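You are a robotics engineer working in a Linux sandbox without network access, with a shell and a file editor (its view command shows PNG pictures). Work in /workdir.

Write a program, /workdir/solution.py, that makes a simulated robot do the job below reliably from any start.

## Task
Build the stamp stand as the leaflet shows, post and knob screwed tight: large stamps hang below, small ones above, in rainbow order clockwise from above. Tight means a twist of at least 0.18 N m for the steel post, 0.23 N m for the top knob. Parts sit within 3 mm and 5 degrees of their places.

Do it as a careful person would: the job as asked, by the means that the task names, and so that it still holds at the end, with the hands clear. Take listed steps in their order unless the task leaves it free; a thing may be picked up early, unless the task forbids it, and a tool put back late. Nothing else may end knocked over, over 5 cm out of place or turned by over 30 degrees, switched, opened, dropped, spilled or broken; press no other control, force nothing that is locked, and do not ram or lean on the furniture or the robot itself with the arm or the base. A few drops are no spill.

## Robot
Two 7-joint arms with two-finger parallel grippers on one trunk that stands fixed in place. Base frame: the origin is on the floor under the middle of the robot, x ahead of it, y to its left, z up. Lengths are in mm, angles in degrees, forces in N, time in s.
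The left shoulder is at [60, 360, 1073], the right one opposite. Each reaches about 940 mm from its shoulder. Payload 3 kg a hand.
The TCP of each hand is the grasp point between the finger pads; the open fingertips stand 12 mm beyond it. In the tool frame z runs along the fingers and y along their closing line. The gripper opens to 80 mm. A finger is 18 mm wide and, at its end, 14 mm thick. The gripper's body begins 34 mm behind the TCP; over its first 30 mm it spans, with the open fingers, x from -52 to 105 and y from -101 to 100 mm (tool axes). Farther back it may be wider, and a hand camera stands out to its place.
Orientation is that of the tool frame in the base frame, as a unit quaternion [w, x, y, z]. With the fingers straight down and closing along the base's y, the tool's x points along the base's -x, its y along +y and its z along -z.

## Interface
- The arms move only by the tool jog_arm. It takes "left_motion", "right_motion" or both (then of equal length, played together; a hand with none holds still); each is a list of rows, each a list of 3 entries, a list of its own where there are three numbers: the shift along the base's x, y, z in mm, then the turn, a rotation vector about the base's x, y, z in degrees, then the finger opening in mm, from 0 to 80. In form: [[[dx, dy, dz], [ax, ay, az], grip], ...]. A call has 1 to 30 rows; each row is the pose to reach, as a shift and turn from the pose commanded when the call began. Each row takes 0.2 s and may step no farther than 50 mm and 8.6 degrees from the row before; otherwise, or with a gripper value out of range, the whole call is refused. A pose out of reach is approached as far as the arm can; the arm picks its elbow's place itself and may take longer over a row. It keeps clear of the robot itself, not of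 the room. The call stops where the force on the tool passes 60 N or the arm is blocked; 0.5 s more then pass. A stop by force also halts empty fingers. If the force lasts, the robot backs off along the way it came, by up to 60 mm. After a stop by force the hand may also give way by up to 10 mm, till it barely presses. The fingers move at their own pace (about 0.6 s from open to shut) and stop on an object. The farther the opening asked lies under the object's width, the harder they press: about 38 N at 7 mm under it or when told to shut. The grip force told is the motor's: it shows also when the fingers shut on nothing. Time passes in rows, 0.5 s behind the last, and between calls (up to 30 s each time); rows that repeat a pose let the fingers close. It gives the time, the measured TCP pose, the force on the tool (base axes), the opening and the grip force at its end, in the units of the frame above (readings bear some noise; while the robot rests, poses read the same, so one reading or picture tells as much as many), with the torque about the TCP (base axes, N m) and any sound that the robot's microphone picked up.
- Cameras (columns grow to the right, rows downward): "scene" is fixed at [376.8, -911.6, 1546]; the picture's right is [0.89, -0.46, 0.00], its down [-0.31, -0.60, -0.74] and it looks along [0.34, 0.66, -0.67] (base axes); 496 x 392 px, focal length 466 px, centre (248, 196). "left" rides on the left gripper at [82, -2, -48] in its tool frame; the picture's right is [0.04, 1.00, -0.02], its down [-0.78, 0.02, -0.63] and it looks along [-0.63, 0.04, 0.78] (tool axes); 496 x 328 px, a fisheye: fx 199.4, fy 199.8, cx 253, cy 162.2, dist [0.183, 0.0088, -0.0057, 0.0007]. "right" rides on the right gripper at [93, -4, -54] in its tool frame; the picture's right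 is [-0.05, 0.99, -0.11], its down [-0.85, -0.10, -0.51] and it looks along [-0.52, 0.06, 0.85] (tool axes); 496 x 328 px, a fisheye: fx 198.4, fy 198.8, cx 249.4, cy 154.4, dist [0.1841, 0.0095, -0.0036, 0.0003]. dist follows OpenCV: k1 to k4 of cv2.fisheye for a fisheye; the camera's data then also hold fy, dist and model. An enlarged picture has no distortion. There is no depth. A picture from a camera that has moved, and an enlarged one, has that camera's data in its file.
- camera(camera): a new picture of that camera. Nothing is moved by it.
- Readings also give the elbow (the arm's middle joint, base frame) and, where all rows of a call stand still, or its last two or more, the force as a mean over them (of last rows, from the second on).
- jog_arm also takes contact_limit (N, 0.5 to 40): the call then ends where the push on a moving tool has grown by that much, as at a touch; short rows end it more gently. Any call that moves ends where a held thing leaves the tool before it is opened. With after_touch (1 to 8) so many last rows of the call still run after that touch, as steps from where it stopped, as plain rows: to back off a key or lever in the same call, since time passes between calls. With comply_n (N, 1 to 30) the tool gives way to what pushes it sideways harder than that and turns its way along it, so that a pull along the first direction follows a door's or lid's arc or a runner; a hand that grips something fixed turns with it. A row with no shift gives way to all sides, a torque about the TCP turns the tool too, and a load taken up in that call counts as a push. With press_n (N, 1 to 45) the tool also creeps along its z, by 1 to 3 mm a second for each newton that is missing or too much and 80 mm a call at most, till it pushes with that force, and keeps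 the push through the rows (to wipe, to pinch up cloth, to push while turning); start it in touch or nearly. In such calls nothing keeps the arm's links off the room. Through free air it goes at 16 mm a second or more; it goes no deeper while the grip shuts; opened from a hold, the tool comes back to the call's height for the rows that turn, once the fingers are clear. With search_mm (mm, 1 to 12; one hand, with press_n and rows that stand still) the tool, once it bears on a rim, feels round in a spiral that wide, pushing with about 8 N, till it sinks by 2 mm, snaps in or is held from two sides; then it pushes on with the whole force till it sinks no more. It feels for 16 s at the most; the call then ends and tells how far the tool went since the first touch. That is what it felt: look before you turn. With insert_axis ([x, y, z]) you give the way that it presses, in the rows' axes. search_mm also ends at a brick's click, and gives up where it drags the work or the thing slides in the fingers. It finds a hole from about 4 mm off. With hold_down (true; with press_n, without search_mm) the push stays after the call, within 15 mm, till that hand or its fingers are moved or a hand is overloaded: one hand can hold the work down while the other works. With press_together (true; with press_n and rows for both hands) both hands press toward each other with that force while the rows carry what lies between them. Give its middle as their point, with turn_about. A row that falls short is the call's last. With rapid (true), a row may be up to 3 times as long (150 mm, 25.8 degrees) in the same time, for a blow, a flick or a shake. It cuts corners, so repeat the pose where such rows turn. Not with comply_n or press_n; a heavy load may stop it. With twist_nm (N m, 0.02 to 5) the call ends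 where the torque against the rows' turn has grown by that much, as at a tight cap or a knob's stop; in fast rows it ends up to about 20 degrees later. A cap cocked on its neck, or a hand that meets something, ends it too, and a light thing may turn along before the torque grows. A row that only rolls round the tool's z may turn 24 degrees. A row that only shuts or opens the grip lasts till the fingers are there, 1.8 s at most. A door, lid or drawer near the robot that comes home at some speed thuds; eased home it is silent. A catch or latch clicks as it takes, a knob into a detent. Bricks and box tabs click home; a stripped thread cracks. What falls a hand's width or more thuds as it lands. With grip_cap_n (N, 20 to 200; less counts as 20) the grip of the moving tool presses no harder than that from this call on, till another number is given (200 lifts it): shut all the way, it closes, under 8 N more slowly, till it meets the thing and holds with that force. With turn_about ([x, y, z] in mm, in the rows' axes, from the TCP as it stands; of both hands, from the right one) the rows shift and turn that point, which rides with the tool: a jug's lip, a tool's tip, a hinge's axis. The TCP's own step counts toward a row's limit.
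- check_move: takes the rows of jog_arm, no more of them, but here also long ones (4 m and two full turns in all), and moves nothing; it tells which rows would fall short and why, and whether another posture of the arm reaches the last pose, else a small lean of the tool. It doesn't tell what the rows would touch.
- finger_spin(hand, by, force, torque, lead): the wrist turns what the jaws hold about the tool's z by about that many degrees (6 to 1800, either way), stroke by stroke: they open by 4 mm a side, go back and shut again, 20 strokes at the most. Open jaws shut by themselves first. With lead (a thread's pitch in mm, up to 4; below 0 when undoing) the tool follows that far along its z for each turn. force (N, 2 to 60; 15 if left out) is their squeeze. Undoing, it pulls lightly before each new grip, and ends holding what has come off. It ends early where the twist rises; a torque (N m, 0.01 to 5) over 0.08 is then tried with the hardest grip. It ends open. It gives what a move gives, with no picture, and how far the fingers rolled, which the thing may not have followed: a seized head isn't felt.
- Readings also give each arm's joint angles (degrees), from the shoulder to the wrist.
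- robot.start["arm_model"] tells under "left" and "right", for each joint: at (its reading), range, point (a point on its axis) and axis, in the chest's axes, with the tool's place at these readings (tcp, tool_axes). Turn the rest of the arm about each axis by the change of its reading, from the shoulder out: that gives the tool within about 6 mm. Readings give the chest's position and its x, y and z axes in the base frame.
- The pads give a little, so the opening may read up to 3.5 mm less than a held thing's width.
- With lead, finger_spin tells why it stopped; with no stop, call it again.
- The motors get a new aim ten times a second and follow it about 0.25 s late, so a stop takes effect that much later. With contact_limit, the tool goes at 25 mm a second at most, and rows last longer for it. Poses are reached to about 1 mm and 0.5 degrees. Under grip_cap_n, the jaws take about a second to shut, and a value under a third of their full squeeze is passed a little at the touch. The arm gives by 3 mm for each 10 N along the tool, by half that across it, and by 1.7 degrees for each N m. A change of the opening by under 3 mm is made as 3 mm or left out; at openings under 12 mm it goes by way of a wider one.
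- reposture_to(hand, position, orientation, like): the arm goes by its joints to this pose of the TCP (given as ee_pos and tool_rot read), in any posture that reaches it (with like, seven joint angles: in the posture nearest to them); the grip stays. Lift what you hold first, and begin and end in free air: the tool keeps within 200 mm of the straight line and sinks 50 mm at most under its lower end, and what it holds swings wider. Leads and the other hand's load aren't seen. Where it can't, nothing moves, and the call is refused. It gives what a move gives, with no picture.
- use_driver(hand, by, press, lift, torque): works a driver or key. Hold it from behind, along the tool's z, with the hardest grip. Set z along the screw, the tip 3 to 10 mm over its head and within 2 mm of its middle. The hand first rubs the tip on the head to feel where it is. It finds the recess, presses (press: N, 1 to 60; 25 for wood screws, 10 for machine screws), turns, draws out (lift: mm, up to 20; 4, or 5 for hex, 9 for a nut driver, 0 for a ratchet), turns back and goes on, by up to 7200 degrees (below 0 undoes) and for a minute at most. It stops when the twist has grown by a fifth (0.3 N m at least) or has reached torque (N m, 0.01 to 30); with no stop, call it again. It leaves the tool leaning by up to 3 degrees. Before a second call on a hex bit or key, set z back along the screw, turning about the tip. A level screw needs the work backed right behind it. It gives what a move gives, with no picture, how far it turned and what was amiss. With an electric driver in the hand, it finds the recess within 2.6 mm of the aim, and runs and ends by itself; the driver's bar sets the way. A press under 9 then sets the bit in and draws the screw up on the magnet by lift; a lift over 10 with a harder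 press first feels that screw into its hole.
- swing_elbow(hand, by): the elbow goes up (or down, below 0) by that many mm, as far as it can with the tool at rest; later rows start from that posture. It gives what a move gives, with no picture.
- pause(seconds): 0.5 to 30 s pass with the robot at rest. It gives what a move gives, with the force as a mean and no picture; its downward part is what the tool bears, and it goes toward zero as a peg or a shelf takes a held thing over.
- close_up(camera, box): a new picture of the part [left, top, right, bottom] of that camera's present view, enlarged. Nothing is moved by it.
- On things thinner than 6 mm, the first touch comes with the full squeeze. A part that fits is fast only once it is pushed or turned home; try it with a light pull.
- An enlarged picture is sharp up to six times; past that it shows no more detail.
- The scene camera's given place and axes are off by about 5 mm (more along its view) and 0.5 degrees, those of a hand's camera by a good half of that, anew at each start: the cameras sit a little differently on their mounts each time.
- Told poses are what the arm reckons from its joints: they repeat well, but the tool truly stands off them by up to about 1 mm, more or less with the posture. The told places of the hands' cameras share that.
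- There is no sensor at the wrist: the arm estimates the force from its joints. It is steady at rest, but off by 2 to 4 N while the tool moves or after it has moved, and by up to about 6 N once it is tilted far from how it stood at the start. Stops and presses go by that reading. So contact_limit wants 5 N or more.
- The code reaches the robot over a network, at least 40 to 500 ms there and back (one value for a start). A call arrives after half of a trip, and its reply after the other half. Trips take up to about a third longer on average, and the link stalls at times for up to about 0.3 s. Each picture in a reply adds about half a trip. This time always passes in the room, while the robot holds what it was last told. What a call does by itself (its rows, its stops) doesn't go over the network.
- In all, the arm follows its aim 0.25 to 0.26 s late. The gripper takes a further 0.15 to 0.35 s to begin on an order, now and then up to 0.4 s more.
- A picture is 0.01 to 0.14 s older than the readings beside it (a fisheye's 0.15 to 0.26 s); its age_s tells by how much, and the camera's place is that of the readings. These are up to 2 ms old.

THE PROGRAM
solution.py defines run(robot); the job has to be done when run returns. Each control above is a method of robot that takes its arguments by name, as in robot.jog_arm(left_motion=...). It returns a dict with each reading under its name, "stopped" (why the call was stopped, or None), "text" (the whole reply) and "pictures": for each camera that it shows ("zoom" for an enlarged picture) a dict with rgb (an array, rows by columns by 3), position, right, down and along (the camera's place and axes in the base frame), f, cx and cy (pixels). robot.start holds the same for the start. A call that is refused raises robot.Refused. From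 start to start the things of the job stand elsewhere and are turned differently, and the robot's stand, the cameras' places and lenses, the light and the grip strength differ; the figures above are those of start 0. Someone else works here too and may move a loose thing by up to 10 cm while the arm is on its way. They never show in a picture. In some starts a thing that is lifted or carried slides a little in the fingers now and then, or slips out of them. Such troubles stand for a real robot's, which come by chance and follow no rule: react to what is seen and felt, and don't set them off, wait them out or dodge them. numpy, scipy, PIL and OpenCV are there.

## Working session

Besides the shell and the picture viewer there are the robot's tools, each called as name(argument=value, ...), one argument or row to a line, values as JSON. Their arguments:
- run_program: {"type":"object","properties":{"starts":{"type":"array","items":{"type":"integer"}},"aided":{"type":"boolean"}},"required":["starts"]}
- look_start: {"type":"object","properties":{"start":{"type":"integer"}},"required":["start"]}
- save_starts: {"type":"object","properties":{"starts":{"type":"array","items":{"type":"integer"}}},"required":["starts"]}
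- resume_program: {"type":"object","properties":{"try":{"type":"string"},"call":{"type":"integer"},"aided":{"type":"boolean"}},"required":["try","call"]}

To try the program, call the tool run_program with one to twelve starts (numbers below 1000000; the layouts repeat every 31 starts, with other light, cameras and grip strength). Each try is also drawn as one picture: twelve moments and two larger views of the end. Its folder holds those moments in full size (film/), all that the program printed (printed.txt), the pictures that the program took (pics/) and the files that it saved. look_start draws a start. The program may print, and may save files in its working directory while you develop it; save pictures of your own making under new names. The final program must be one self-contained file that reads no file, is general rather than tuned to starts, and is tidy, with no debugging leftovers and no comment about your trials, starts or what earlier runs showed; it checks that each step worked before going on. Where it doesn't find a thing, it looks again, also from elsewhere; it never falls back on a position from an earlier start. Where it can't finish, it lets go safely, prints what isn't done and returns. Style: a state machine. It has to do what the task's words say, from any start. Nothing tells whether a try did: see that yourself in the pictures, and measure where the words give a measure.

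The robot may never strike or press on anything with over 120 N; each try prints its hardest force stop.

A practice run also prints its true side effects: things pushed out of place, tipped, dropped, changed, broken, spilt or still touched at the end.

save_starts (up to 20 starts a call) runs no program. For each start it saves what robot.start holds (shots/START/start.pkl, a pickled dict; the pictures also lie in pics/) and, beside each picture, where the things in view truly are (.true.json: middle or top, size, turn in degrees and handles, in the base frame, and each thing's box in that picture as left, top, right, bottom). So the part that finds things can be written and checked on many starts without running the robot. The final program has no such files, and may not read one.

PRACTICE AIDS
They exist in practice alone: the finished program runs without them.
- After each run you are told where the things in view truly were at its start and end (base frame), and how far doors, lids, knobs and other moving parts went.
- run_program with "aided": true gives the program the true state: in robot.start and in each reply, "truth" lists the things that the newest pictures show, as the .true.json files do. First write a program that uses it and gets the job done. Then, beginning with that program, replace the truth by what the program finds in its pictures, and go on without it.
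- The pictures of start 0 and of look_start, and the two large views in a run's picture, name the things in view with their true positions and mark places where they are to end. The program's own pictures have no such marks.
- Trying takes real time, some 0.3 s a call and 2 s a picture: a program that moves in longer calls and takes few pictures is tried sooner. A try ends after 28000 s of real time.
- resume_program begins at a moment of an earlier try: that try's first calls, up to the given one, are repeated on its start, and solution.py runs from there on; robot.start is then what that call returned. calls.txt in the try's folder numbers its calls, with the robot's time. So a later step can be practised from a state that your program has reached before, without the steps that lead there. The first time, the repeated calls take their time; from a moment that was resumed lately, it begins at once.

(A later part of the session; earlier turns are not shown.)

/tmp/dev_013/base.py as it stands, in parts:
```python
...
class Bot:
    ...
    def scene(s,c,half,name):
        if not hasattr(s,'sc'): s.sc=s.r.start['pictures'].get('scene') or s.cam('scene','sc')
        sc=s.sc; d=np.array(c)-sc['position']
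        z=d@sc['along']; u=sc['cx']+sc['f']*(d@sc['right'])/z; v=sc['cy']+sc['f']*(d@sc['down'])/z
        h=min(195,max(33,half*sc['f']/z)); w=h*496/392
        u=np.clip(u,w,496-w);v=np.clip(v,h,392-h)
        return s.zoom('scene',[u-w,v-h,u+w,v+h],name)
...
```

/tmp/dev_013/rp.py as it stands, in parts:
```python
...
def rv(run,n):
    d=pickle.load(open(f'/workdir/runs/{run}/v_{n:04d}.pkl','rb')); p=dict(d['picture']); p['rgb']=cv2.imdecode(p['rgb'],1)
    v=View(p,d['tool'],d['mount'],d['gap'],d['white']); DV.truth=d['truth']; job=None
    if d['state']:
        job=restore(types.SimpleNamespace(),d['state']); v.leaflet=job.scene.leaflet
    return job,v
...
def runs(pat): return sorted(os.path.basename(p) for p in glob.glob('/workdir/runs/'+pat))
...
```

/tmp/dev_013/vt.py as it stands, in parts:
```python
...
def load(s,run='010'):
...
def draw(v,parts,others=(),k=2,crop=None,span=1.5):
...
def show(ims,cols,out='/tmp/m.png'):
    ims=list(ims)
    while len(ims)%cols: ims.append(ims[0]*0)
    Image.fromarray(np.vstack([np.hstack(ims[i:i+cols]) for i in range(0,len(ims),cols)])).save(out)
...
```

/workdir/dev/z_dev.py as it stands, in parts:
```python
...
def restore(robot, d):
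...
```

```bash
cd /workdir/dev && cat z_dev.py rp.py ed.py lg tr yaws.py; ls ../runs
```

```text
# ================================================================ DEV LOGGING (not in the final file)
import pickle, time, traceback, types, base64, io
np.set_printoptions(precision=1, suppress=True, linewidth=200)
LOG = open('log.txt', 'w'); DV = types.SimpleNamespace(n=0, t=0.0, truth={}, job=None, pic=0, depth=0)
def log(*a): print('%4d %5.0f' % (DV.n, DV.t), *a, file=LOG, flush=True)
def plain(job):
    sc = job.scene; ps = sc.stand + sc.loose + sc.missing
    if job.part is not None and job.part not in ps: ps = ps + [job.part]
    ix = lambda L: [ps.index(p) for p in L]
    return dict(parts=[dict(p.__dict__) for p in ps], groups={k: ix(getattr(sc, k)) for k in ('stand', 'loose', 'missing')},
                scene={k: v for k, v in sc.__dict__.items() if k not in ('stand', 'loose', 'missing')}, tight=ix(job.tight),
                arms=[dict(mount=a.mount, white=a.white, opening=a.opening, lens=a.lens) for a in job.arms], arm=job.arms.index(job.arm),
                readings={k: v for k, v in job.arm.readings.items() if k not in ('pictures', 'truth')}, hold=job.hold, relay=job.relay, more=dict(wound=job.wound, inspected=job.inspected, spin=job.spin),
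                part=None if job.part is None else ps.index(job.part), n=DV.n)
def restore(robot, d):
    robot.start = dict(d['readings'], pictures={h: a['lens'] for h, a in zip(HANDS, d['arms'])})
    job = Job(robot); ps = []
    for e in d['parts']:
        ps.append(Part(e['kind'], e['T'], e['scale'], e['colour'])); ps[-1].__dict__.update(e, hues=ps[-1].hues)
    sc = job.scene = Scene(d['scene']['desk'], ps[0], [], d['scene']['leaflet']); sc.__dict__.update(d['scene'])
    for k, v in d['groups'].items(): setattr(sc, k, [ps[i] for i in v])
    for a, e in zip(job.arms, d['arms']): a.__dict__.update(e); job.measures[a] = (sc.desk, ps[0].scale)
    job.planner = Planner(sc, job.arms); job.tight = {ps[i] for i in d['tight']}; job.arm = job.arms[d['arm']]
    job.hold, job.relay, job.part = d['hold'], d['relay'], None if d['part'] is None else ps[d['part']]; DV.n = d['n']; job.__dict__.update(d.get('more', {}))
    return job
class Spy:
    def __init__(s, robot): s.r = robot; s.start = robot.start; s.Refused = robot.Refused
    def __getattr__(s, name):
        def f(**kw):
            DV.n += 1; r = getattr(s.r, name)(**kw); DV.t = r.get('time', DV.t)
            for t in r.get('truth') or []: DV.truth[t['name']] = t
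            h = 'left' if 'left_motion' in kw else kw.get('hand', 'right')
            if name == 'check_move' and 'every row' not in r['text']: log('   CHECK', r['text'][:400].replace('\n', ' '), DV.job.arm.readings[h + '_joint angles'])
            if name in ('jog_arm', 'reposture_to'):
                o = {k: v for k, v in kw.items() if 'motion' not in k}
                extra = [l for l in r['text'].split('\n') if not l.startswith(('time', 'left', 'right', 'chest', 'stopped'))]
                log('    .' if not (r['stopped'] or extra) else '    !', h[0], len(kw.get(h + '_motion', [])), *o.items(), r[h + '_ee_pos'], 'F', r[h + '_ft_force'], 'Mz', r[h + '_moment'][2], 'gap', r[h + '_finger_gap'], r[h + '_grasp_force'], 'q', np.round(r[h + '_joint angles']).astype(int), (r['stopped'] or '')[:90], ' '.join(extra)[:250])
            if name == 'close_up': DV.last = r['pictures']['zoom']
            return r
        return f
def tname(p): return {'foot': 'stamp stand foot', 'post': 'steel post', 'knob': 'top knob'}.get(p.kind, str(p).replace(' disc', ' slotted disc'))
def terr(p):
    t = DV.truth.get(tname(p))
    return '' if not t else f"err {p.centre - t['centre']} tilt {t['tilt']} yaw {t['yaw']}" + (f" dyaw {wrap(p.yaw - t['yaw'] - 30, 60):.1f}" if 'disc' in p.kind else '')
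def patch(owner, name, after=None, before=None):
    old = getattr(owner, name) if owner else globals()[name]
    def new(*a, **k):
        if before: before(*a, **k)
        t = time.process_time(); r = old(*a, **k); DV.cpu = time.process_time() - t
        if after: after(r, *a, **k)
        return r
    new.__name__ = name
    setattr(owner, name, new) if owner else globals().__setitem__(name, new)
def state(name):
    old = getattr(Job, name)
    def new(job):
        if name in ('choose', 'deliver', 'screw', 'recover') and job.scene: pickle.dump(plain(job), open(f'st_{DV.n:04d}.pkl', 'wb'))
        log(name.upper(), job.part, job.arm.hand)
        if DV.n > STOP_CALL or DV.t > STOP_TIME or (name == 'choose' and job.hold is None and len(job.scene.stand) >= STOP_STAND and job.scene.stand[-1].kind not in SCREWED): return None
        try: return old(job)
        except (Trouble, job.robot.Refused) as e: log('  TROUBLE', repr(e)); raise
    new.__name__ = name; setattr(Job, name, new)
for _n in 'survey calibrate take_stock search choose fetch deliver set_down mount hang check adjust screw run_down tighten move_stand remeasure inspect recover finish'.split(): state(_n)
def _look(view, arm, *a, **k):
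    job = DV.job; DV.pic = DV.n
    p = dict(DV.last); p['rgb'] = cv2.imencode('.png', np.ascontiguousarray(p['rgb']))[1]
    d = plain(job) if job.scene else None
    if d:
        for e in d['arms']: e['lens'] = {**e['lens'], 'rgb': None}
    pickle.dump(dict(picture=p, tool=view.tool, mount=view.mount, gap=view.gap, white=arm.white, state=d, truth=dict(DV.truth)), open(f'v_{DV.n:04d}.pkl', 'wb'))
patch(Arm, 'look', _look)
patch(Scene, 'fit_stand', lambda r, sc, lead, T, view, *a: log('  stand', lead, r, '%.2f' % DV.fit, 'el %.2f' % unit(view.T[:3, 3] - lead.origin)[2], 'moved', lead.origin - T[:3, 3], '%.1f' % wrap(lead.yaw - bearing(T[:3, 0])), terr(lead)))
patch(Scene, 'follow_lower_tier', lambda r, sc, v: log('  lower', '%.1f' % sc.off_place(sc.lead)[1], terr(sc.mounted('large disc'))))
patch(None, 'fit', lambda r, *a, **k: setattr(DV, 'fit', r))
patch(None, 'fit_mount', lambda r, p, vs, *a: log('  calib', p, '%.2f scale %.4f' % (r, p.scale), p.origin, terr(p)))
patch(None, 'measure_hold', lambda r, p, hold, view, *a: log('  hold', p, '%.2f' % DV.fit, 'tcp shift', apply(r @ inverse(hold), 0 * Z), 'rot', turn_vector(r[:3, :3] @ hold[:3, :3].T), terr(p.at(view.tool @ r))))
def _on(r, sc, p, *a):
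    sh, ang = sc.off_place(p); pl = sc.place_of(p); s = ''
    c = DV.truth.get(tname(sc.mounted(CARRIER[p.kind][0]))); t = DV.truth.get(tname(p))
    if c and t and p.colour:
        d = np.subtract(t['centre'], c['centre']); rr = norm(d[:2]); s = 'TRUE r %+.1f t %+.1f' % (rr - (sc.mounted(CARRIER[p.kind][0]).radius - SEAT_DEPTH * p.scale), rr * np.radians(wrap(bearing(d) - c['yaw'] - 30, 60)))
    log('  placed', p, r, '%.2f' % DV.fit, 'off', sh @ pl[:3, :3], '%.1f' % ang, s, terr(p))
patch(Scene, 'find_on_stand', _on)
patch(Scene, 'put', None, lambda sc, p, g=None: (g is sc.missing or p in sc.missing and sc.area is not None) and log('  LOST' if g is sc.missing else '  FOUND', p, '%.2f' % p.score, p.origin, p.axis, terr(p)))
patch(Planner, 'next_move', lambda r, pl, g: log('  plan turn', r[0], r[1] and (str(r[1].part), r[1].arm.hand, r[1].tilt, round(r[1].arm.roll(r[1].T)), round(r[1].cost, 1)), 'cpu %.1f' % DV.cpu))
def _stroke(r, job, *a, **k):
    s = ''
    if DV.truth and TRUTH_LOOKS:
        job.robot.camera(camera=job.arm.hand); s = [(n.split()[0][:2], DV.truth[n]['centre'], DV.truth[n]['yaw']) for n in ('stamp stand foot', 'large slotted disc', 'steel post', 'small slotted disc') if n in DV.truth]
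    log('  stroke', np.round(a), k, '-> %.0f' % r[0], r[1], s)
patch(Job, 'stroke', _stroke)
patch(Job, 'line_up', lambda r, job, *a: log('  way', r and [T[:3, 3] for T in r]))
STOP_CALL, STOP_STAND, TRUTH_LOOKS, RESUME, FIRST = 2500, 99, False, None, 'choose'
STOP_TIME = 1300
def run(robot):
    spy = Spy(robot)
    for t in robot.start.get('truth') or []: DV.truth[t['name']] = t
    try:
        if RESUME:
            job = DV.job = restore(spy, pickle.loads(base64.b64decode(RESUME))); job.survey = getattr(job, FIRST)
        else: job = DV.job = Job(spy)
        job.run()
    except Exception: log('CRASH', traceback.format_exc()); print('CRASH')
    log('END cpu %.0f' % time.process_time())
"""replay of logged views"""
exec(open('/workdir/dev/vt.py').read().replace('__file__','"/workdir/dev/vt.py"'))
import types
_z=open('/workdir/dev/z_dev.py').read()
DV=types.SimpleNamespace(n=0,truth={})
exec(_z[_z.index('def plain'):_z.index('class Spy')]); exec(_z[_z.index('def tname'):_z.index('def patch')])
def rv(run,n):
    d=pickle.load(open(f'/workdir/runs/{run}/v_{n:04d}.pkl','rb')); p=dict(d['picture']); p['rgb']=cv2.imdecode(p['rgb'],1)
    v=View(p,d['tool'],d['mount'],d['gap'],d['white']); DV.truth=d['truth']; job=None
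    if d['state']:
        job=restore(types.SimpleNamespace(),d['state']); v.leaflet=job.scene.leaflet
    return job,v
def rs(run,n): return restore(types.SimpleNamespace(),pickle.load(open(f'/workdir/runs/{run}/st_{n:04d}.pkl','rb')))
def lines(run,word): return [(int(l.split()[0]),l.rstrip()) for l in open(f'/workdir/runs/{run}/log.txt') if word in l and l.split()[0].isdigit()]
def runs(pat): return sorted(os.path.basename(p) for p in glob.glob('/workdir/runs/'+pat))
def near(run,n): return max(int(f[-8:-4]) for f in glob.glob(f'/workdir/runs/{run}/v_*.pkl') if int(f[-8:-4])<=n)
def sub(f,a,b,n=1):
    s=open(f).read(); assert s.count(a)==n,(f,a,s.count(a)); open(f,'w').write(s.replace(a,b))
def between(f,a,b,new):
    s=open(f).read(); assert s.count(a)==1,(f,a,s.count(a)); i=s.index(a); j=s.index(b,i+len(a)) if b else len(s); open(f,'w').write(s[:i]+new+s[j:])
#!/bin/bash
# lg run from to [all]
awk -v a=$2 -v b=$3 '$1>=a && $1<=b' /workdir/runs/$1/log.txt | { [ -n "$4" ] && cat || grep -v '     \. '; } | sed -e 's/; the c.*//' -e 's/\.0\([],)]\)/\1/g' -e "s/np.float64//;s/('contact_limit', /(cl /;s/ (left hand)//;s/ (right hand)//;s/the force on the tool changed by as much as was asked/force/;s/the torque grew by the amount asked/twist/;s/  */ /g;s/, /,/g;s/'//g" | cut -c1-${W:-210}
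#!/bin/bash
# tr RUNPATTERN : compact list of troubles, adjusts, relays
for d in /workdir/runs/$1; do echo "== $(basename $d) $(tail -1 $d/log.txt | sed 's/  */ /g')"; grep -E 'TROUBLE|ADJUST|SET_DOWN|SEARCH|CRASH|MOVE_STAND|search_mm|reposture' $d/log.txt | sed -e 's/TROUBLE Trouble//;s/ (stopped in row [0-9]* ([a-z]* hand)//;s/; the comm.*//;s/[()"]//g' -e "s/'//g;s/the //g;s/ stamp//g;s/ right$//;s/ left$//;s/large /L/g;s/small /S/g" | awk '{n=$1; $1="";$2=""; sub(/^ +/,""); if($0~/search_mm/)$0="search_mm"; if($0=="SEARCH None")next; if(!($0 in c))o[k++]=$0; c[$0]=c[$0] " " n} END{for(i=0;i<k;i++) printf "%s:%s | ", substr(o[i],1,70), substr(c[o[i]],1,40); print ""}'; done
import pickle,glob,sys
for run in sys.argv[1:]:
    print('==',run); last=None
    for f in sorted(glob.glob(f'/workdir/runs/{run}/v_*.pkl')):
        t=pickle.load(open(f,'rb'))['truth']
        try: y=[t[n]['yaw'] for n in ('stamp stand foot','large slotted disc','steel post','small slotted disc')]
        except KeyError: continue
        w=lambda a:(a+180)%360-180
        rel=(w(y[1]-y[0]),w(y[2]-y[0]),w(y[3]-y[2]))
        if last is None or max(abs(a-b) for a,b in zip(rel,last))>1: print(f[-8:-4],y,'L-F,P-F,S-P',rel); last=rel
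002_start5
003_start1
003_start2
003_start4
003_start5
004_start4
005_start1
006_start1
007_start1
008_start1
009_start0
009_start1
009_start10
009_start11
009_start14
009_start6
009_start7
009_start8
010_start1
010_start12
010_start13
010_start14
010_start15
010_start2
010_start3
010_start4
010_start5
010_start7
010_start9
011_start12
011_start3
012_start0
012_start1
012_start10
012_start3
012_start4
012_start5
012_start7
012_start8
013_start0
013_start1
013_start10
013_start14
013_start2
013_start3
013_start4
013_start5
013_start7
013_start8
014_start3
015_start0
015_start1
015_start11
015_start12
015_start13
015_start15
015_start4
015_start5
015_start6
015_start7
015_start8
015_start9
016_start5
017_start5
018_start5
019_start5
020_start5
021_start5
022_start5
```

```bash
cd /workdir/dev && tail -n 30 x1.py x2.py x3.py x4.py; cat vt.py; cat bs.py; cat fk.py fks
```

```text
==> x1.py <==
def _exp(job):
    sc = job.scene; job.part = sc.mounted('knob') or sc.mounted('post')
    job.take(job.top_grasp(job.part, STROKE)); arm = job.arm; h = arm.hand; y0 = arm.attitude(arm.T)[1]
    def step(a, dz=0.0):
        r = arm.call('jog_arm', **{h + '_motion': [[[0, 0, dz], [0, 0, -a], 0]] * 7})
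        job.robot.close_up(camera=h, box=[150., 50., 350., 250.])
        log('EXP', a, 'hand %.1f' % (y0 - arm.attitude(arm.T)[1]), 'M', r[h + '_moment'][2], 'Fz', r[h + '_ft_force'][2], [DV.truth[n]['yaw'] for n in ('stamp stand foot', 'large slotted disc', 'steel post', 'small slotted disc')])
    step(0); step(0, -8)
    for a in [2] * 10 + [-2] * 12 + [2] * 16: step(a)
    return None
Job.exp = _exp

==> x2.py <==
def _exp(job):
    sc = job.scene; job.part = sc.mounted('knob'); disc = sc.mounted('small disc')
    g = job.top_grasp(job.part, 0); arm = job.use(g.arm); h = arm.hand
    yaw = arm.azimuth(disc.origin); yaw += wrap(disc.yaw - yaw, 60)
    T = pose(disc.point(PLATE) + 12 * Z, tool_axes(yaw)); arm.opening = 76
    job.travel(hover_over(T)); arm.creep(shifted(T, 4 * Z)); arm.creep(shifted(T, -4 * Z), step=1.5, limit=5.0)
    y0 = arm.attitude(arm.T)[1]
    def step(a, dz=0.0):
        r = arm.call('jog_arm', **{h + '_motion': [[[0, 0, dz], [0, 0, -a], 76]] * 4})
        job.robot.close_up(camera=h, box=[150., 50., 350., 250.])
        log('EXP', a, 'hand %.1f' % (y0 - arm.attitude(arm.T)[1]), 'M', r[h + '_moment'][2], 'Fz', r[h + '_ft_force'][2], [DV.truth[n]['yaw'] for n in ('stamp stand foot', 'large slotted disc', 'steel post', 'small slotted disc')])
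    step(0); step(0, -8)
    for a in [-2] * 8 + [2] * 8 + [-6] * 2: step(a)
    step(0, 40)
    return None
Job.exp = _exp

==> x3.py <==
def _exp(job):
    sc = job.scene; d = next(p for p in sc.loose if p.kind == 'large disc')
    sc.fixed = np.concatenate([sc.fixed, apply(d.T, surface_points(d.kind) * d.scale)])
    job.part = d; job.use(job.arms[0]); job.sight_stud()
    d.T = sc.place_of(d); sc.put(d, sc.stand)
    Scene.follow_stand = lambda *a: None
    return job.choose
def _tighten(job):
    job.regrip(); arm = job.arm; h = arm.hand; y0 = arm.attitude(arm.T)[1]
    def step(a, dz=0.0):
        r = arm.call('jog_arm', **{h + '_motion': [[[0, 0, dz], [0, 0, -a], 0]] * 4})
        job.robot.close_up(camera=h, box=[150., 50., 350., 250.])
        log('EXP', a, 'hand %.1f' % (y0 - arm.attitude(arm.T)[1]), 'M', r[h + '_moment'][2], 'Fz', r[h + '_ft_force'][2], [DV.truth[n]['yaw'] for n in ('stamp stand foot', 'steel post')], DV.truth['steel post']['centre'][2])
    step(0); step(0, -8)
    for a in [3] * 6 + [-3] * 18 + [3] * 22: step(a)
Job.exp = _exp; Job.tighten = _tighten

==> x4.py <==
def _exp(job):
    sc = job.scene; job.part = sc.mounted('knob') or sc.mounted('post'); job.recover = lambda: None
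    job.take(job.top_grasp(job.part, 150)); arm = job.arm; h = arm.hand; y0 = arm.attitude(arm.T)[1]
    def step(a, dz=0.0, n=1, say=True):
        r = arm.call('jog_arm', **{h + '_motion': [[[0, 0, dz], [0, 0, -a * min(k + 1, n) / n], 0] for k in range(n + 2)]})
        job.robot.close_up(camera=h, box=[150., 50., 350., 250.])
        if say: log('EXP', a, n, 'hand %.1f' % (y0 - arm.attitude(arm.T)[1]), 'M', r[h + '_moment'][2], 'Fz', r[h + '_ft_force'][2], [DV.truth[n]['yaw'] for n in ('stamp stand foot', 'large slotted disc', 'steel post')], DV.truth['steel post']['centre'][2])
        return DV.truth['steel post']['centre'][2] > 919.5
    step(0, -8); step(-25, 0, 20)
    for dz in (0, -10, 18, -8):
        step(0, dz, say=False)
        for k in range(10):
            if not step(12, 0, 2, False): break
        for k in range(30):
            if step(-3, say=False): break
        step(0)
    step(0, -6); step(35, 0, 20)
    for k in range(36): step(5.5, 0, 28, k % 3 == 2)
    return None
Job.exp = _exp
import pickle,glob,os,sys
from PIL import Image
D=os.path.dirname(os.path.abspath(__file__))
for f in ('a_shapes','b_vision','c_find','d_arm','e_scene','f_plan','g_job'):
    if os.path.exists(f'{D}/{f}.py'): exec(compile(open(f'{D}/{f}.py').read(),f,'exec'))
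np.set_printoptions(precision=2,suppress=True,linewidth=170)
STARTS=[1,2,3,4,5,7,9,12,13,14,15]
def mkview(p,W):
    t,R,gap,_=p['poses'][p['cam']]; tool=pose(t,R)
    v=View(p,tool,inverse(tool)@camera_pose(p),gap,W[p['cam']]); v.cam=p['cam']; v.raw=p
    return v
def truth_parts(T):
    s=np.mean([T['large slotted disc']['size'][0]/168,T['stamp stand foot']['size'][0]/136,T['small slotted disc']['size'][0]/140])
    z0=np.mean([t['centre'][2]-h*s/2 for n,t in T.items() for k,h in (('foot',110),('disc',16),('red',72)) if k in n]+[T['stamp stand foot']['foot_top_z'][0]])
    P={}
    for n,t in T.items():
        w=n.split(); kind={'foot':'foot','post':'post','disc':w[0]+' disc','stamp':w[0]+' stamp','knob':'knob'}[w[-1]]
        p=Part(kind,pose([*t['centre'][:2],z0+(12*s if kind=='post' else 0)],turn(Z*t['yaw'])),s,w[1] if w[-1]=='stamp' else None); P[str(p)]=p
    return P,s,z0
def load(s,run='010'):
    P=pickle.load(open(f'{D}/../runs/{run}_start{s}/pics.pkl','rb'))
    W={'right':white_of(P['s0']),'left':white_of(P['s2'])}
    V={k:mkview(p,W) for k,p in P.items()}
    for h in HANDS:
        vs=[v for v in V.values() if v.cam==h]
        M=pose(np.mean([v.mount[:3,3] for v in vs],0),Rotation.from_matrix([v.mount[:3,:3] for v in vs]).mean().as_matrix())
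        for v in vs: v.tool=camera_pose(v.raw)@inverse(M); v.mount=M; v.told=M
    return (V,*truth_parts(P['s0']['truth']))
def draw(v,parts,others=(),k=2,crop=None,span=1.5):
    im=cv2.resize(np.clip(v.rgb*1.4,0,255).astype('uint8'),None,fx=k,fy=k,interpolation=cv2.INTER_CUBIC)
    for p in parts:
        o=Outline(p,v,[*parts,*others])
        if not len(o.local): continue
        o.find_edges(span)
        for u,hit in zip(v.project(o.points()),o.hits()):
            cv2.circle(im,tuple(int(x) for x in (u*k-0.5)*16),16,(0,255,0) if hit else (255,0,255),-1,cv2.LINE_AA,4)
    if crop:
        c=v.project(parts[0].centre)*k; im=cv2.getRectSubPix(im,(crop,crop),tuple(map(float,np.round(c))))
    return im[::-1,::-1]
def show(ims,cols,out='/tmp/m.png'):
    ims=list(ims)
    while len(ims)%cols: ims.append(ims[0]*0)
    Image.fromarray(np.vstack([np.hstack(ims[i:i+cols]) for i in range(0,len(ims),cols)])).save(out)
def calib(V,P,verbose=False,yawoff=30):
    out={}
    for h in HANDS:
        n={'stamp stand foot':'foot','large slotted disc':'large disc','small slotted disc':'small disc'}[V[f'cal_{h}0'].raw['target']]
        far={'foot':'far_f_'+h,'large disc':'far_ld','small disc':'far_sd'}[n]
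        vs=[V[f'cal_{h}{i}'] for i in range(4)]+[V[far]]
        p=P[n].at(turned(P[n].T,Z*yawoff))
        sc=fit_mount(p,vs,[q for q in P.values() if q is not P[n]])
        for v in V.values():
            if v.cam==h: v.mount=vs[0].mount; v.free=v.unhidden_pixels()
        if verbose:
            res=[]
            for v in vs:
                q=p.at(p.T); fit([q],[v],(slide(X),slide(Y),slide(Z)),reach=2); res.append(norm(q.origin-p.origin))
            print(h,n,'score %.2f'%sc,'err',p.origin-P[n].origin,'s %.4f'%(p.scale/P[n].scale),'mount',vs[0].mount[:3,3]-vs[0].told[:3,3],turn_vector(vs[0].mount[:3,:3]@vs[0].told[:3,:3].T),'res',np.array(res))
        out[h]=(p,vs)
    return out
# benchmark of stand fits on logged views
exec(open('/workdir/dev/rp.py').read())
if len(sys.argv)>2: exec(open(sys.argv[2]).read())
rng=np.random.default_rng(0); R=[]; N=[]
_fit=fit
def fit(*a,**k):
    global SC; r=_fit(*a,**k); SC=max(SC,r); return r
for run in sum([runs(p) for p in sys.argv[1].split(',')],[]):
    for n in sorted({n for n,l in lines(run,'  stand ')}):
        if not os.path.exists(f'/workdir/runs/{run}/v_{n:04d}.pkl'): continue
        job,v=rv(run,n); sc=job.scene; L=sc.lead; t=DV.truth.get(tname(L))
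        if not t or L.kind=='foot' or not sc.mounted('post'): continue
        true=pose([*t['centre'][:2],L.origin[2]],turn(Z*(L.yaw-wrap(L.yaw-t['yaw']-30,60))))
        if norm(true[:3,3]-L.origin)>4 or abs(wrap(L.yaw-t['yaw']-30,60))>4: continue
        move_together(sc.stand,true@inverse(L.T)); held=job.held()
        if job.part and job.part not in sc.known+sc.missing and not held: held=[job.part]
        el=unit(v.T[:3,3]-L.origin)[2]
        if not(v.pixels_per_mm(L.centre)>.75 and el>.28 and Outline(L,v,[*sc.known,*held]).share>.3): continue
        keep=[p.T for p in sc.stand]; rng=np.random.default_rng(n)
        for neg in (0,1):
            for p,T in zip(sc.stand,keep): p.T=T
            d=heading(rng.uniform(0,360))*(rng.uniform(0,25) if neg else 2); a=rng.uniform(-25,25) if neg else rng.normal()*1
            move_together(sc.stand,shifted(turned(pose(),Z*a,L.origin),d))
            SC=0; ok=sc.fit_stand(L,L.T,v,held); e=L.centre-t['centre']; dy=wrap(L.yaw-t['yaw']-30,60)
            (N if neg else R).append((ok,SC,norm(e[:2]),abs(dy),el,run,n))
A=np.array([r[:5] for r in R],float); g=A[:,0]>0
print(len(A),'fail',[(r[5][4:],r[6],round(r[1],2)) for r in R if not r[0]],'score pct',np.percentile(A[:,1],[2,10,50]),'err',np.percentile(A[g,2],[50,90,98,100]),'yaw',np.percentile(A[g,3],[50,90,98,100]))
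print('worst',[(r[5][4:],r[6],round(r[1],2),round(r[2],1),round(r[3],1),round(r[4],2)) for r in sorted(R,key=lambda r:-r[0]*(r[2]+r[3]))[:5]])
print('neg false accept',[(r[5][4:],r[6],round(r[1],2),round(r[2],1),round(r[3],1)) for r in N if r[0] and (r[2]>3 or r[3]>2)])
"""offline planner test: fk.py first last [pdrop] [v]"""
exec(open('/workdir/dev/rp.py').read())
import time,traceback
BASE=[r for r in runs('01[123]_start*') if glob.glob(f'/workdir/runs/{r}/st_*')]
BASE=list({r.split('_')[1]:r for r in BASE}.values())
class Fake:
    class Refused(Exception): pass
    def set(s,h,T):
        q=np.roll(Rotation.from_matrix(T[:3,:3]).as_quat(),1); return {h+'_ee_pos':T[:3,3].copy(),h+'_tool_rot':q,'stopped':None}
    def check_move(s,**k): return {'text':'every row is in reach'}
    def reposture_to(s,hand,position,orientation,like):
        s.ev.append('repost'); return {hand+'_ee_pos':position,hand+'_tool_rot':orientation,'stopped':None,hand+'_joint angles':[0]*7}
    def jog_arm(s,**k):
        job=s.job; h='left' if 'left_motion' in k else 'right'; arm=job.arms[HANDS.index(h)]; rows=k[h+'_motion']
        prev=[np.zeros(3)]*2
        for r in rows:
            assert norm(np.subtract(r[0],prev[0]))<=50,'row mm'
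            d=turn_vector(turn(r[1])@turn(prev[1]).T); assert norm(d)<=8.6 or norm(d)<=24 and abs(unit(d)@arm.T[:3,2])>0.99,('row deg',d); prev=r
        row=rows[-1]; stop=None
        if job.hold is not None and s.state in('hang','set_down','mount') and s.drop and 'contact_limit' not in k and row[2]==0:
            row=rows[s.rng.integers(min(len(rows),10))]; stop='the held thing left the tool'; s.drop=False; s.ev.append('DROP '+short(job.part))
        T=pose(arm.T[:3,3]+row[0],turn(row[1])@arm.T[:3,:3])
        if job.hold is not None and 'contact_limit' in k:
            p=job.part.at(T@job.hold)
            gap=p.lowest-job.scene.desk if s.state=='set_down' else p.origin[2]-job.scene.place_of(job.part)[2,3]-6*(p.kind in SCREWED)
            if gap<0: T=shifted(T,-gap*Z); stop='force'
        return {**s.set(h,T),h+'_finger_gap':row[2] or s.width,'stopped':stop}
def short(p): return str(p).replace('large ','L').replace('small ','S').replace(' stamp','')
def free(sc,p,gap):
    pts=sc.obstacles([q for q in sc.known if str(q)==str(p)]); loc=apply(inverse(sc.leaflet),p.centre)
    return min(norm(p.centre-[60,y,1073]) for y in(360,-360))<945 and p.distance(sc.fixed).min()>1.6*gap and p.distance(pts).min()>gap and not(loc[0]>-p.radius-gap and abs(loc[1])<195) and cv2.pointPolygonTest(sc.area,tuple(p.centre[:2]),True)>-25 and all(q.distance(p.centre)>5 for q in sc.known if str(q)!=str(p))
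def look(job,*a,**k):
    sc,rng=job.scene,job.robot.rng; sc.stand_known=True
    for p in list(sc.missing):
        for i in range(999):
            Ts=resting_poses(p,True); q=p.at(shifted(Ts[rng.integers(len(Ts))],[*(p.origin[:2]+rng.normal(0,55,2)),sc.desk]))
            if free(sc,q,1): break
        p.T=q.T; sc.put(p,sc.loose)
Job.look=look
def fos(sc,p,v): p.T=sc.place_of(p); return True
Scene.find_on_stand=fos; Scene.follow_lower_tier=lambda *a:None
class Outline:
    def __init__(s,*a): s.share=0
def close_on(job,part,width): job.robot.width=width; job.arm.grip(0); job.robot.drop=job.robot.rng.random()<PD*(part.kind not in PLATES)
Job.close_on=close_on
_st=Job.stroke
Job.stroke=lambda job,a,*r,**k:(1.0,True) if k and job.turns_left()<0 else _st(job,a,*r,**k)
def state(n):
    old=getattr(Job,n)
    def new(job):
        r=job.robot; r.state=n
        if V: print(n,job.part,job.arm.hand,job.arm.T[:3,3])
        if n in('set_down','move_stand'): r.ev.append(('turn' if job.stand_turn else 'SHIFT') if n[0]=='m' else 'relay '+short(job.part))
        try: return old(job)
        except Trouble as e:
            r.ev.append('!'+str(e).replace('the ',''))
            if V: print('   ',e)
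            if r.ev.count(r.ev[-1])==1: pickle.dump(plain(job),open(f"/tmp/fk_{r.seed}_{len({x for x in r.ev if x[0]=='!'})}.pkl",'wb'))
            if V==2: raise SystemExit(job)
            raise
    setattr(Job,n,new)
for n in 'choose fetch deliver set_down mount hang check move_stand remeasure inspect finish screw'.split(): state(n)
def make(seed):
    rng=np.random.default_rng(seed); run=BASE[seed%len(BASE)]; r=Fake(); r.rng=rng; r.seed=seed; r.ev=[]; r.drop=False; r.width=0
    for f in sorted(glob.glob(f'/workdir/runs/{run}/st_*')):
        d=pickle.load(open(f,'rb'))
        if d['scene']['area'] is not None: break
    job=r.job=restore(r,d); job.survey=job.choose; sc=job.scene; r.run=run
    st=[p for p in sc.loose if p.colour]
    for p,T in zip(st,[st[i].T for i in rng.permutation(12)]): p.T=T
    for p in sc.loose:
        if p.kind=='post': continue
        for i in range(30):
            q=p.at(turned(shifted(p.T,heading(rng.uniform(0,360))*rng.uniform(0,70)),Z*rng.uniform(0,360)))
            if free(sc,q,14): p.T=q.T; break
    return job
def ld(name):
    r=Fake(); r.rng=np.random.default_rng(0); r.ev=[]; r.drop=False; r.width=0; r.seed='x'; r.job=restore(r,pickle.load(open(f'/tmp/fk_{name}.pkl','rb'))); r.job.survey=r.job.choose; return r.job
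def top(job,k=0.62):
    sc=job.scene; im=np.full((int(760*k),int(1000*k),3),255,np.uint8); P=lambda p:(int((350-p[1])*k),int((1060-p[0])*k))
    C=dict(red=(255,0,0),orange=(255,140,0),yellow=(210,210,0),green=(0,170,0),blue=(0,0,255),purple=(160,0,200))
    for p in sc.fixed: cv2.circle(im,P(p),1,(190,190,190),-1)
    cv2.polylines(im,[np.array([P(p[0]) for p in sc.area])],True,(200,220,255))
    for q in sc.known+job.held():
        for p in apply(q.T,surface_points(q.kind)*q.scale): cv2.circle(im,P(p),1,C.get(q.colour,(0,0,0)),-1)
    for a in job.arms: cv2.circle(im,P(a.shoulder),int(790*k),(255,200,200)); cv2.drawMarker(im,P(a.T[:3,3]),(255,0,255))
    return im
PD=0; V=0
if __name__=='__main__':
    PD=float(sys.argv[3]); V=len(sys.argv)>4
    for seed in range(int(sys.argv[1]),int(sys.argv[2])):
        job=make(seed); t=time.time()
        try:
            with contextlib.redirect_stdout(sys.stdout if V else None): job.run()
        except Exception: traceback.print_exc()
        print(seed,job.robot.run[9:],'FAIL' if job.undone() else 'ok','%.0fs'%(time.time()-t),', '.join(k+(f' x{n}' if n>1 else '') for k,n in collections.Counter(job.robot.ev).items()),flush=True)
#!/bin/bash
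# fks first count pdrop
export OMP_NUM_THREADS=1 OPENBLAS_NUM_THREADS=1; cd /workdir/dev; m=$(($1+$2/2))
python3 fk.py $1 $m $3 > /tmp/a.txt 2>&1 & python3 fk.py $m $(($1+$2)) $3 > /tmp/b.txt 2>&1; wait
cat /tmp/a.txt /tmp/b.txt | sed -E "s/, ![a-z]* arm didn't arrive \(held thing left tool\)( x[0-9]*)?//g" | grep -E 'FAIL|!|repost x|[^n] x[3-9]|x[0-9][0-9]|Error|File' | cut -c1-230; echo "ok: $(cat /tmp/a.txt /tmp/b.txt | grep -c ' ok ') of $2"
```

```bash
cd /workdir/dev && for r in 019 020 021 022; do echo == $r; W=230 ./lg ${r}_start5 0 9999 | tail -n 32; done; nproc
```

```text
== 019
 482 770 EXP 2 hand 15.1 M 0.68 Fz 13.5 [89,-22,52,-32]
 484 772 EXP 2 hand 17.0 M 0.55 Fz 12.7 [89,-23,51,-33]
 486 774 EXP 2 hand 18.9 M 0.56 Fz 11.4 [88,-23,50,-34]
 488 776 EXP -2 hand 18.4 M -0.14 Fz 11.9 [88,-23,50,-34]
 490 778 EXP -2 hand 16.6 M -0.34 Fz 11.8 [88,-23,51,-33]
 492 781 EXP -2 hand 14.5 M -0.16 Fz 10.5 [88,-22,52,-32]
 494 783 EXP -2 hand 12.3 M -0.3 Fz 12.2 [88,-22,53,-31]
 496 785 EXP -2 hand 10.5 M -0.19 Fz 12.8 [88,-22,53,-30]
 498 787 EXP -2 hand 8.5 M -0.2 Fz 12.4 [88,-21,54,-30]
 500 789 EXP -2 hand 6.3 M -0.17 Fz 11.8 [88,-21,55,-29]
 502 792 EXP -2 hand 4.5 M -0.23 Fz 12.0 [88,-20,56,-28]
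 504 794 EXP -2 hand 2.2 M -0.22 Fz 11.1 [88,-20,56,-27]
 506 796 EXP -2 hand 0.3 M -0.03 Fz 11.0 [89,-20,57,-26]
 508 798 EXP -2 hand -1.6 M 0.03 Fz 10.8 [89,-19,58,-26]
 510 800 EXP -2 hand -3.9 M -0.03 Fz 10.7 [89,-19,58,-25]
 512 802 EXP 2 hand -2.8 M 0.38 Fz 11.0 [89,-19,58,-25]
 514 805 EXP 2 hand -0.9 M 0.36 Fz 11.2 [89,-19,57,-26]
 516 807 EXP 2 hand 1.1 M 0.45 Fz 13.4 [89,-20,57,-27]
 518 809 EXP 2 hand 3.1 M 0.5 Fz 12.5 [89,-20,56,-27]
 520 811 EXP 2 hand 5.1 M 0.55 Fz 12.3 [89,-20,55,-28]
 522 813 EXP 2 hand 7.0 M 0.5 Fz 12.0 [89,-21,55,-29]
 524 815 EXP 2 hand 8.9 M 0.6 Fz 12.4 [89,-21,54,-30]
 526 818 EXP 2 hand 11.2 M 0.58 Fz 12.1 [88,-22,53,-31]
 528 820 EXP 2 hand 13.1 M 0.56 Fz 12.1 [88,-23,52,-32]
 530 822 EXP 2 hand 14.8 M 0.63 Fz 12.5 [88,-23,51,-33]
 532 824 EXP 2 hand 17.1 M 0.69 Fz 10.9 [87,-24,50,-34]
 534 826 EXP 2 hand 18.7 M 0.8 Fz 10.9 [87,-24,49,-35]
 536 828 EXP 2 hand 20.8 M 0.82 Fz 11.4 [87,-25,48,-36]
 538 831 EXP 2 hand 22.8 M 0.81 Fz 11.3 [87,-25,47,-37]
 540 833 EXP 2 hand 25.1 M 0.77 Fz 11.9 [86,-26,46,-38]
 542 835 EXP 2 hand 26.6 M 0.89 Fz 11.6 [86,-26,46,-39]
 542 835 END cpu 1
== 020
 191 265 EXP -3 hand -11.5 M 0.09 Fz 15.1 [87,111] 919.0
 193 267 EXP -3 hand -14.8 M -0.08 Fz 14.0 [87,114] 919.0
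 195 268 EXP -3 hand -17.6 M -0.02 Fz 16.0 [87,116] 920.0
 197 270 EXP -3 hand -20.4 M 0.09 Fz 14.1 [87,119] 920.0
 199 272 EXP -3 hand -23.6 M 0.1 Fz 13.1 [87,122] 920.0
 201 273 EXP -3 hand -26.6 M 0.01 Fz 13.3 [87,125] 920.0
 203 275 EXP -3 hand -29.7 M 0.04 Fz 11.8 [87,129] 920.0
 205 276 EXP -3 hand -32.6 M 0.08 Fz 11.1 [87,132] 920.0
 207 278 EXP -3 hand -35.8 M 0.06 Fz 12.3 [87,135] 920.0
 209 279 EXP 3 hand -33.0 M 0.17 Fz 13.1 [87,132] 920.0
 211 281 EXP 3 hand -29.9 M 0.05 Fz 12.9 [87,129] 920.0
 213 282 EXP 3 hand -26.9 M 0.17 Fz 12.8 [87,126] 920.0
 215 284 EXP 3 hand -23.6 M 0.25 Fz 13.7 [87,123] 920.0
 217 286 EXP 3 hand -21.1 M 0.07 Fz 12.2 [87,120] 920.0
 219 287 EXP 3 hand -17.8 M 0.12 Fz 13.4 [87,117] 920.0
 221 289 EXP 3 hand -15.0 M 0.23 Fz 13.9 [87,114] 919.0
 223 290 EXP 3 hand -11.8 M 0.17 Fz 14.4 [87,111] 919.0
 225 292 EXP 3 hand -9.1 M 0.18 Fz 12.5 [87,108] 919.0
 227 294 EXP 3 hand -6.1 M 0.09 Fz 12.6 [87,105] 919.0
 229 295 EXP 3 hand -3.0 M 0.13 Fz 14.1 [87,102] 919.0
 231 297 EXP 3 hand 0.2 M 0.09 Fz 14.1 [87,99] 919.0
 233 298 EXP 3 hand 3.2 M 0.21 Fz 12.9 [87,96] 919.0
 235 300 EXP 3 hand 5.8 M 0.3 Fz 14.5 [87,93] 919.0
 237 301 EXP 3 hand 9.0 M 0.22 Fz 13.3 [87,90] 919.0
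 239 303 EXP 3 hand 11.8 M 0.22 Fz 11.9 [87,87] 919.0
 241 304 EXP 3 hand 15.0 M 0.17 Fz 12.8 [87,84] 919.0
 243 306 EXP 3 hand 17.4 M 0.4 Fz 12.8 [87,82] 919.0
 245 308 EXP 3 hand 19.8 M 0.7 Fz 14.3 [87,82] 919.0
 247 309 EXP 3 hand 22.8 M 0.78 Fz 14.3 [86,80] 919.0
 249 311 EXP 3 hand 25.7 M 0.88 Fz 12.1 [84,78] 919.0
 251 312 EXP 3 hand 28.7 M 0.83 Fz 12.6 [84,78] 919.0
 251 312 END cpu 2
== 021
 660 1064 FETCH small green stamp right
 664 1072 stand foot True 0.77 el 0.39 moved [0. 0. 0.] 0.0 err [-0.9 0.3 0. ] tilt 0 yaw 161.0
 667 1076 stand foot True 0.86 el 0.32 moved [0. 0. 0.] 0.0 err [-0.9 0.3 0. ] tilt 0 yaw 161.0
 670 1080 DELIVER small green stamp right
 670 1080 HANG small green stamp right
 674 1085 hold small green stamp 0.88 tcp shift [ 1. -0.1 -0.1] rot [ 0. -1.5 0. ] err [ 0.4 -0.3 0.6] tilt 0 yaw 7.0
 674 1085 stand small disc True 0.69 el 0.31 moved [-0.7 0.7 0.4] 0.7 err [-0.6 1. -0.6] tilt 0 yaw -76.0 dyaw 0.4
 674 1085 way [array([ 714.4,-157. ,1024.4]),array([ 714.4,-157. ,981.4]),array([ 682.2,-124.1,981.4]),array([ 682.2,-124.1,969.4])]
 678 1094 CHECK small green stamp right
 680 1095 stand small disc True 0.47 el 0.32 moved [ 0.5 -0.3 0.3] -0.7 err [-0.1 0.7 -0.4] tilt 0 yaw -76.0 dyaw -0.3
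 680 1095 placed small green stamp True 0.85 off [-1.1 0.7 0. ] 0.0 TRUE r -1.0 t +0.9 err [-0.4 0.4 -0.2] tilt 0 yaw 8.0
 680 1095 CHOOSE small green stamp right
 680 1095 INSPECT small green stamp right
 684 1099 lower -1.9 err [0.4 0.2 0.2] tilt 0 yaw 45.0 dyaw 0.6
 684 1099 placed small blue stamp True 0.82 off [-0.4 1. 0. ] 0.0 TRUE r -0.8 t +0.7 err [-0.2 0.3 -0.2] tilt 0 yaw 169.0
 684 1099 placed small yellow stamp True 0.98 off [-1. -0.8 0. ] -0.0 TRUE r -0.3 t -1.2 err [-0.8 0.6 -0.2] tilt 0 yaw 141.0
 684 1099 placed large yellow stamp True 0.87 off [-1.1 1.1 0. ] 0.0 TRUE r -0.6 t +1.3 err [-0.3 0.5 -0.6] tilt 0 yaw 163.0
 684 1099 placed small orange stamp True 0.84 off [-1.6 0.8 0. ] 0.0 TRUE r -0.8 t +0.7 err [-0.1 -0.1 -0.2] tilt 0 yaw 79.0
 684 1099 placed small green stamp True 0.81 off [-0.8 0.1 0. ] 0.0 TRUE r -1.0 t +0.9 err [-0.7 -0.2 -0.2] tilt 0 yaw 8.0
 684 1099 placed large green stamp True 0.83 off [-0.6 0.4 0. ] 0.0 TRUE r -0.1 t +1.4 err [-0.2 0.4 -0.6] tilt 0 yaw 167.0
 688 1105 lower -1.6 err [0.2 0.5 0.2] tilt 0 yaw 45.0 dyaw 0.3
 688 1105 placed large purple stamp True 0.87 off [-0.6 1.1 0. ] 0.0 TRUE r -0.6 t +1.3 err [ 0.2 0.4 -0.6] tilt 0 yaw -65.0
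 688 1105 placed large blue stamp True 0.87 off [-1.1 1.3 0. ] 0.0 TRUE r -1.3 t +1.6 err [ 0.1 0.3 -0.6] tilt 0 yaw 173.0
 688 1105 placed small purple stamp True 0.98 off [-1. 0.8 0. ] 0.0 TRUE r -1.0 t +0.0 err [-0. 0.2 -0.2] tilt 0 yaw 139.0
 688 1105 placed small red stamp True 0.93 off [-1.8 0. 0. ] 0.0 TRUE r -1.0 t -0.6 err [ 0.2 -0.1 -0.2] tilt 0 yaw -161.0
 692 1110 stand small disc True 0.99 el 0.73 moved [-0.1 -0.7 -0.5] 0.1 err [-0.2 -0. -0.8] tilt 0 yaw -76.0 dyaw -0.2
 692 1110 lower -1.5 err [-0.4 0.3 -0.3] tilt 0 yaw 45.0 dyaw 0.3
 692 1110 placed large red stamp True 0.92 off [-0.1 1.3 0. ] -0.0 TRUE r -0.1 t +1.4 err [-0.6 0.1 -1. ] tilt 0 yaw 16.0
 692 1110 placed large orange stamp True 0.91 off [-0.9 -0.3 0. ] 0.0 TRUE r -0.8 t -0.4 err [-0.8 0.3 -1. ] tilt 0 yaw 171.0
 692 1110 CHOOSE small green stamp right
 692 1110 FINISH small green stamp right
 694 1114 END cpu 28
== 022
 181 273 stand large disc True 0.99 el 0.92 moved [-0.2 -0.1 0. ] -0.0 err [-0.5 -0.2 0.5] tilt 0 yaw -18.0 dyaw 0.5
 184 277 stand large disc True 0.99 el 0.89 moved [0.2 0. 0.3] 0.0 err [-0.3 -0.1 0.8] tilt 0 yaw -18.0 dyaw 0.6
 188 281 EXP 0 1 hand -0.0 M -0.07 Fz 14.9 [90,-18,65] 919.0
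 190 286 EXP -25 20 hand -25.1 M 0.13 Fz 10.8 [90,-17,90] 919.0
 220 307 EXP 0 1 hand -49.1 M 0.16 Fz 11.5 [90,-17,114] 920.0
 234 317 EXP 0 1 hand -49.3 M 0.27 Fz 27.1 [90,-17,114] 920.0
 248 326 EXP 0 1 hand -49.4 M 0.27 Fz -1.0 [90,-17,114] 920.0
 262 336 EXP 0 1 hand -49.4 M 0.12 Fz 12.0 [90,-17,115] 920.0
 264 338 EXP 0 1 hand -49.4 M 0.12 Fz 21.5 [90,-17,115] 920.0
 266 343 EXP 35 20 hand -14.7 M 0.15 Fz 22.1 [90,-17,80] 919.0
 272 363 EXP 5.5 28 hand 1.2 M 0.66 Fz 20.8 [90,-21,68] 919.0
 278 383 EXP 5.5 28 hand 17.9 M 0.65 Fz 19.3 [90,-25,62] 919.0
 284 404 EXP 5.5 28 hand 33.9 M 0.66 Fz 17.1 [90,-28,58] 919.0
 290 424 EXP 5.5 28 hand 50.5 M 0.96 Fz 16.2 [89,-30,55] 919.0
 296 444 EXP 5.5 28 hand 67.7 M 0.64 Fz 15.4 [89,-32,50] 919.0
 302 465 EXP 5.5 28 hand 83.7 M 0.38 Fz 16.5 [88,-34,47] 919.0
 308 485 EXP 5.5 28 hand 100.6 M 0.95 Fz 12.8 [88,-36,44] 919.0
 314 505 EXP 5.5 28 hand 116.8 M 0.63 Fz 15.2 [88,-37,43] 919.0
 320 526 EXP 5.5 28 hand 133.6 M 0.61 Fz 15.2 [88,-38,41] 919.0
 326 546 EXP 5.5 28 hand 150.3 M 0.74 Fz 16.0 [86,-41,37] 919.0
 332 566 EXP 5.5 28 hand 166.1 M 0.3 Fz 19.3 [83,-44,34] 919.0
 338 587 EXP 5.5 28 hand 182.6 M 0.71 Fz 17.0 [81,-47,30] 919.0
 338 587 END cpu 1
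2
```

```bash
cd /workdir/dev && cat > sv.py <<'EOF'
"""survey views of logged runs"""
exec(open('/workdir/dev/rp.py').read())
def survey_runs():
    R=[r for r in runs('01[1-5]_start*') if glob.glob(f'/workdir/runs/{r}/st_*') and os.path.exists(f'/workdir/runs/{r}/v_0003.pkl') and os.path.exists(f'/workdir/runs/{r}/v_0012.pkl')]
    return sorted({r.split('_')[1]:r for r in R}.values(),key=lambda r:int(r.split('start')[1]))
def sv(run):
    for f in sorted(glob.glob(f'/workdir/runs/{run}/st_*')):
        d=pickle.load(open(f,'rb'))
        if d['scene']['area'] is not None: break
    job=restore(types.SimpleNamespace(),d); views=[]
    for n,h in ((3,1),(6,0),(9,0),(12,1)):
        v=rv(run,n)[1]; v.mount=job.arms[h].mount; v.leaflet=job.scene.leaflet; views.append(v)
    return job,views
EOF
cat > /tmp/q.py <<'EOF'
exec(open('/workdir/dev/sv.py').read())
print(survey_runs())
job,views=sv('015_start4')
show([draw(v,job.scene.known,k=2) for v in (views[2],views[1],views[3],views[0])],2)
EOF
python3 /tmp/q.py
```

```text
['015_start0', '015_start1', '013_start2', '013_start3', '015_start4', '015_start5', '015_start6', '015_start7', '015_start8', '015_start9', '013_start10', '015_start11', '015_start12', '015_start13', '013_start14', '015_start15']
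```

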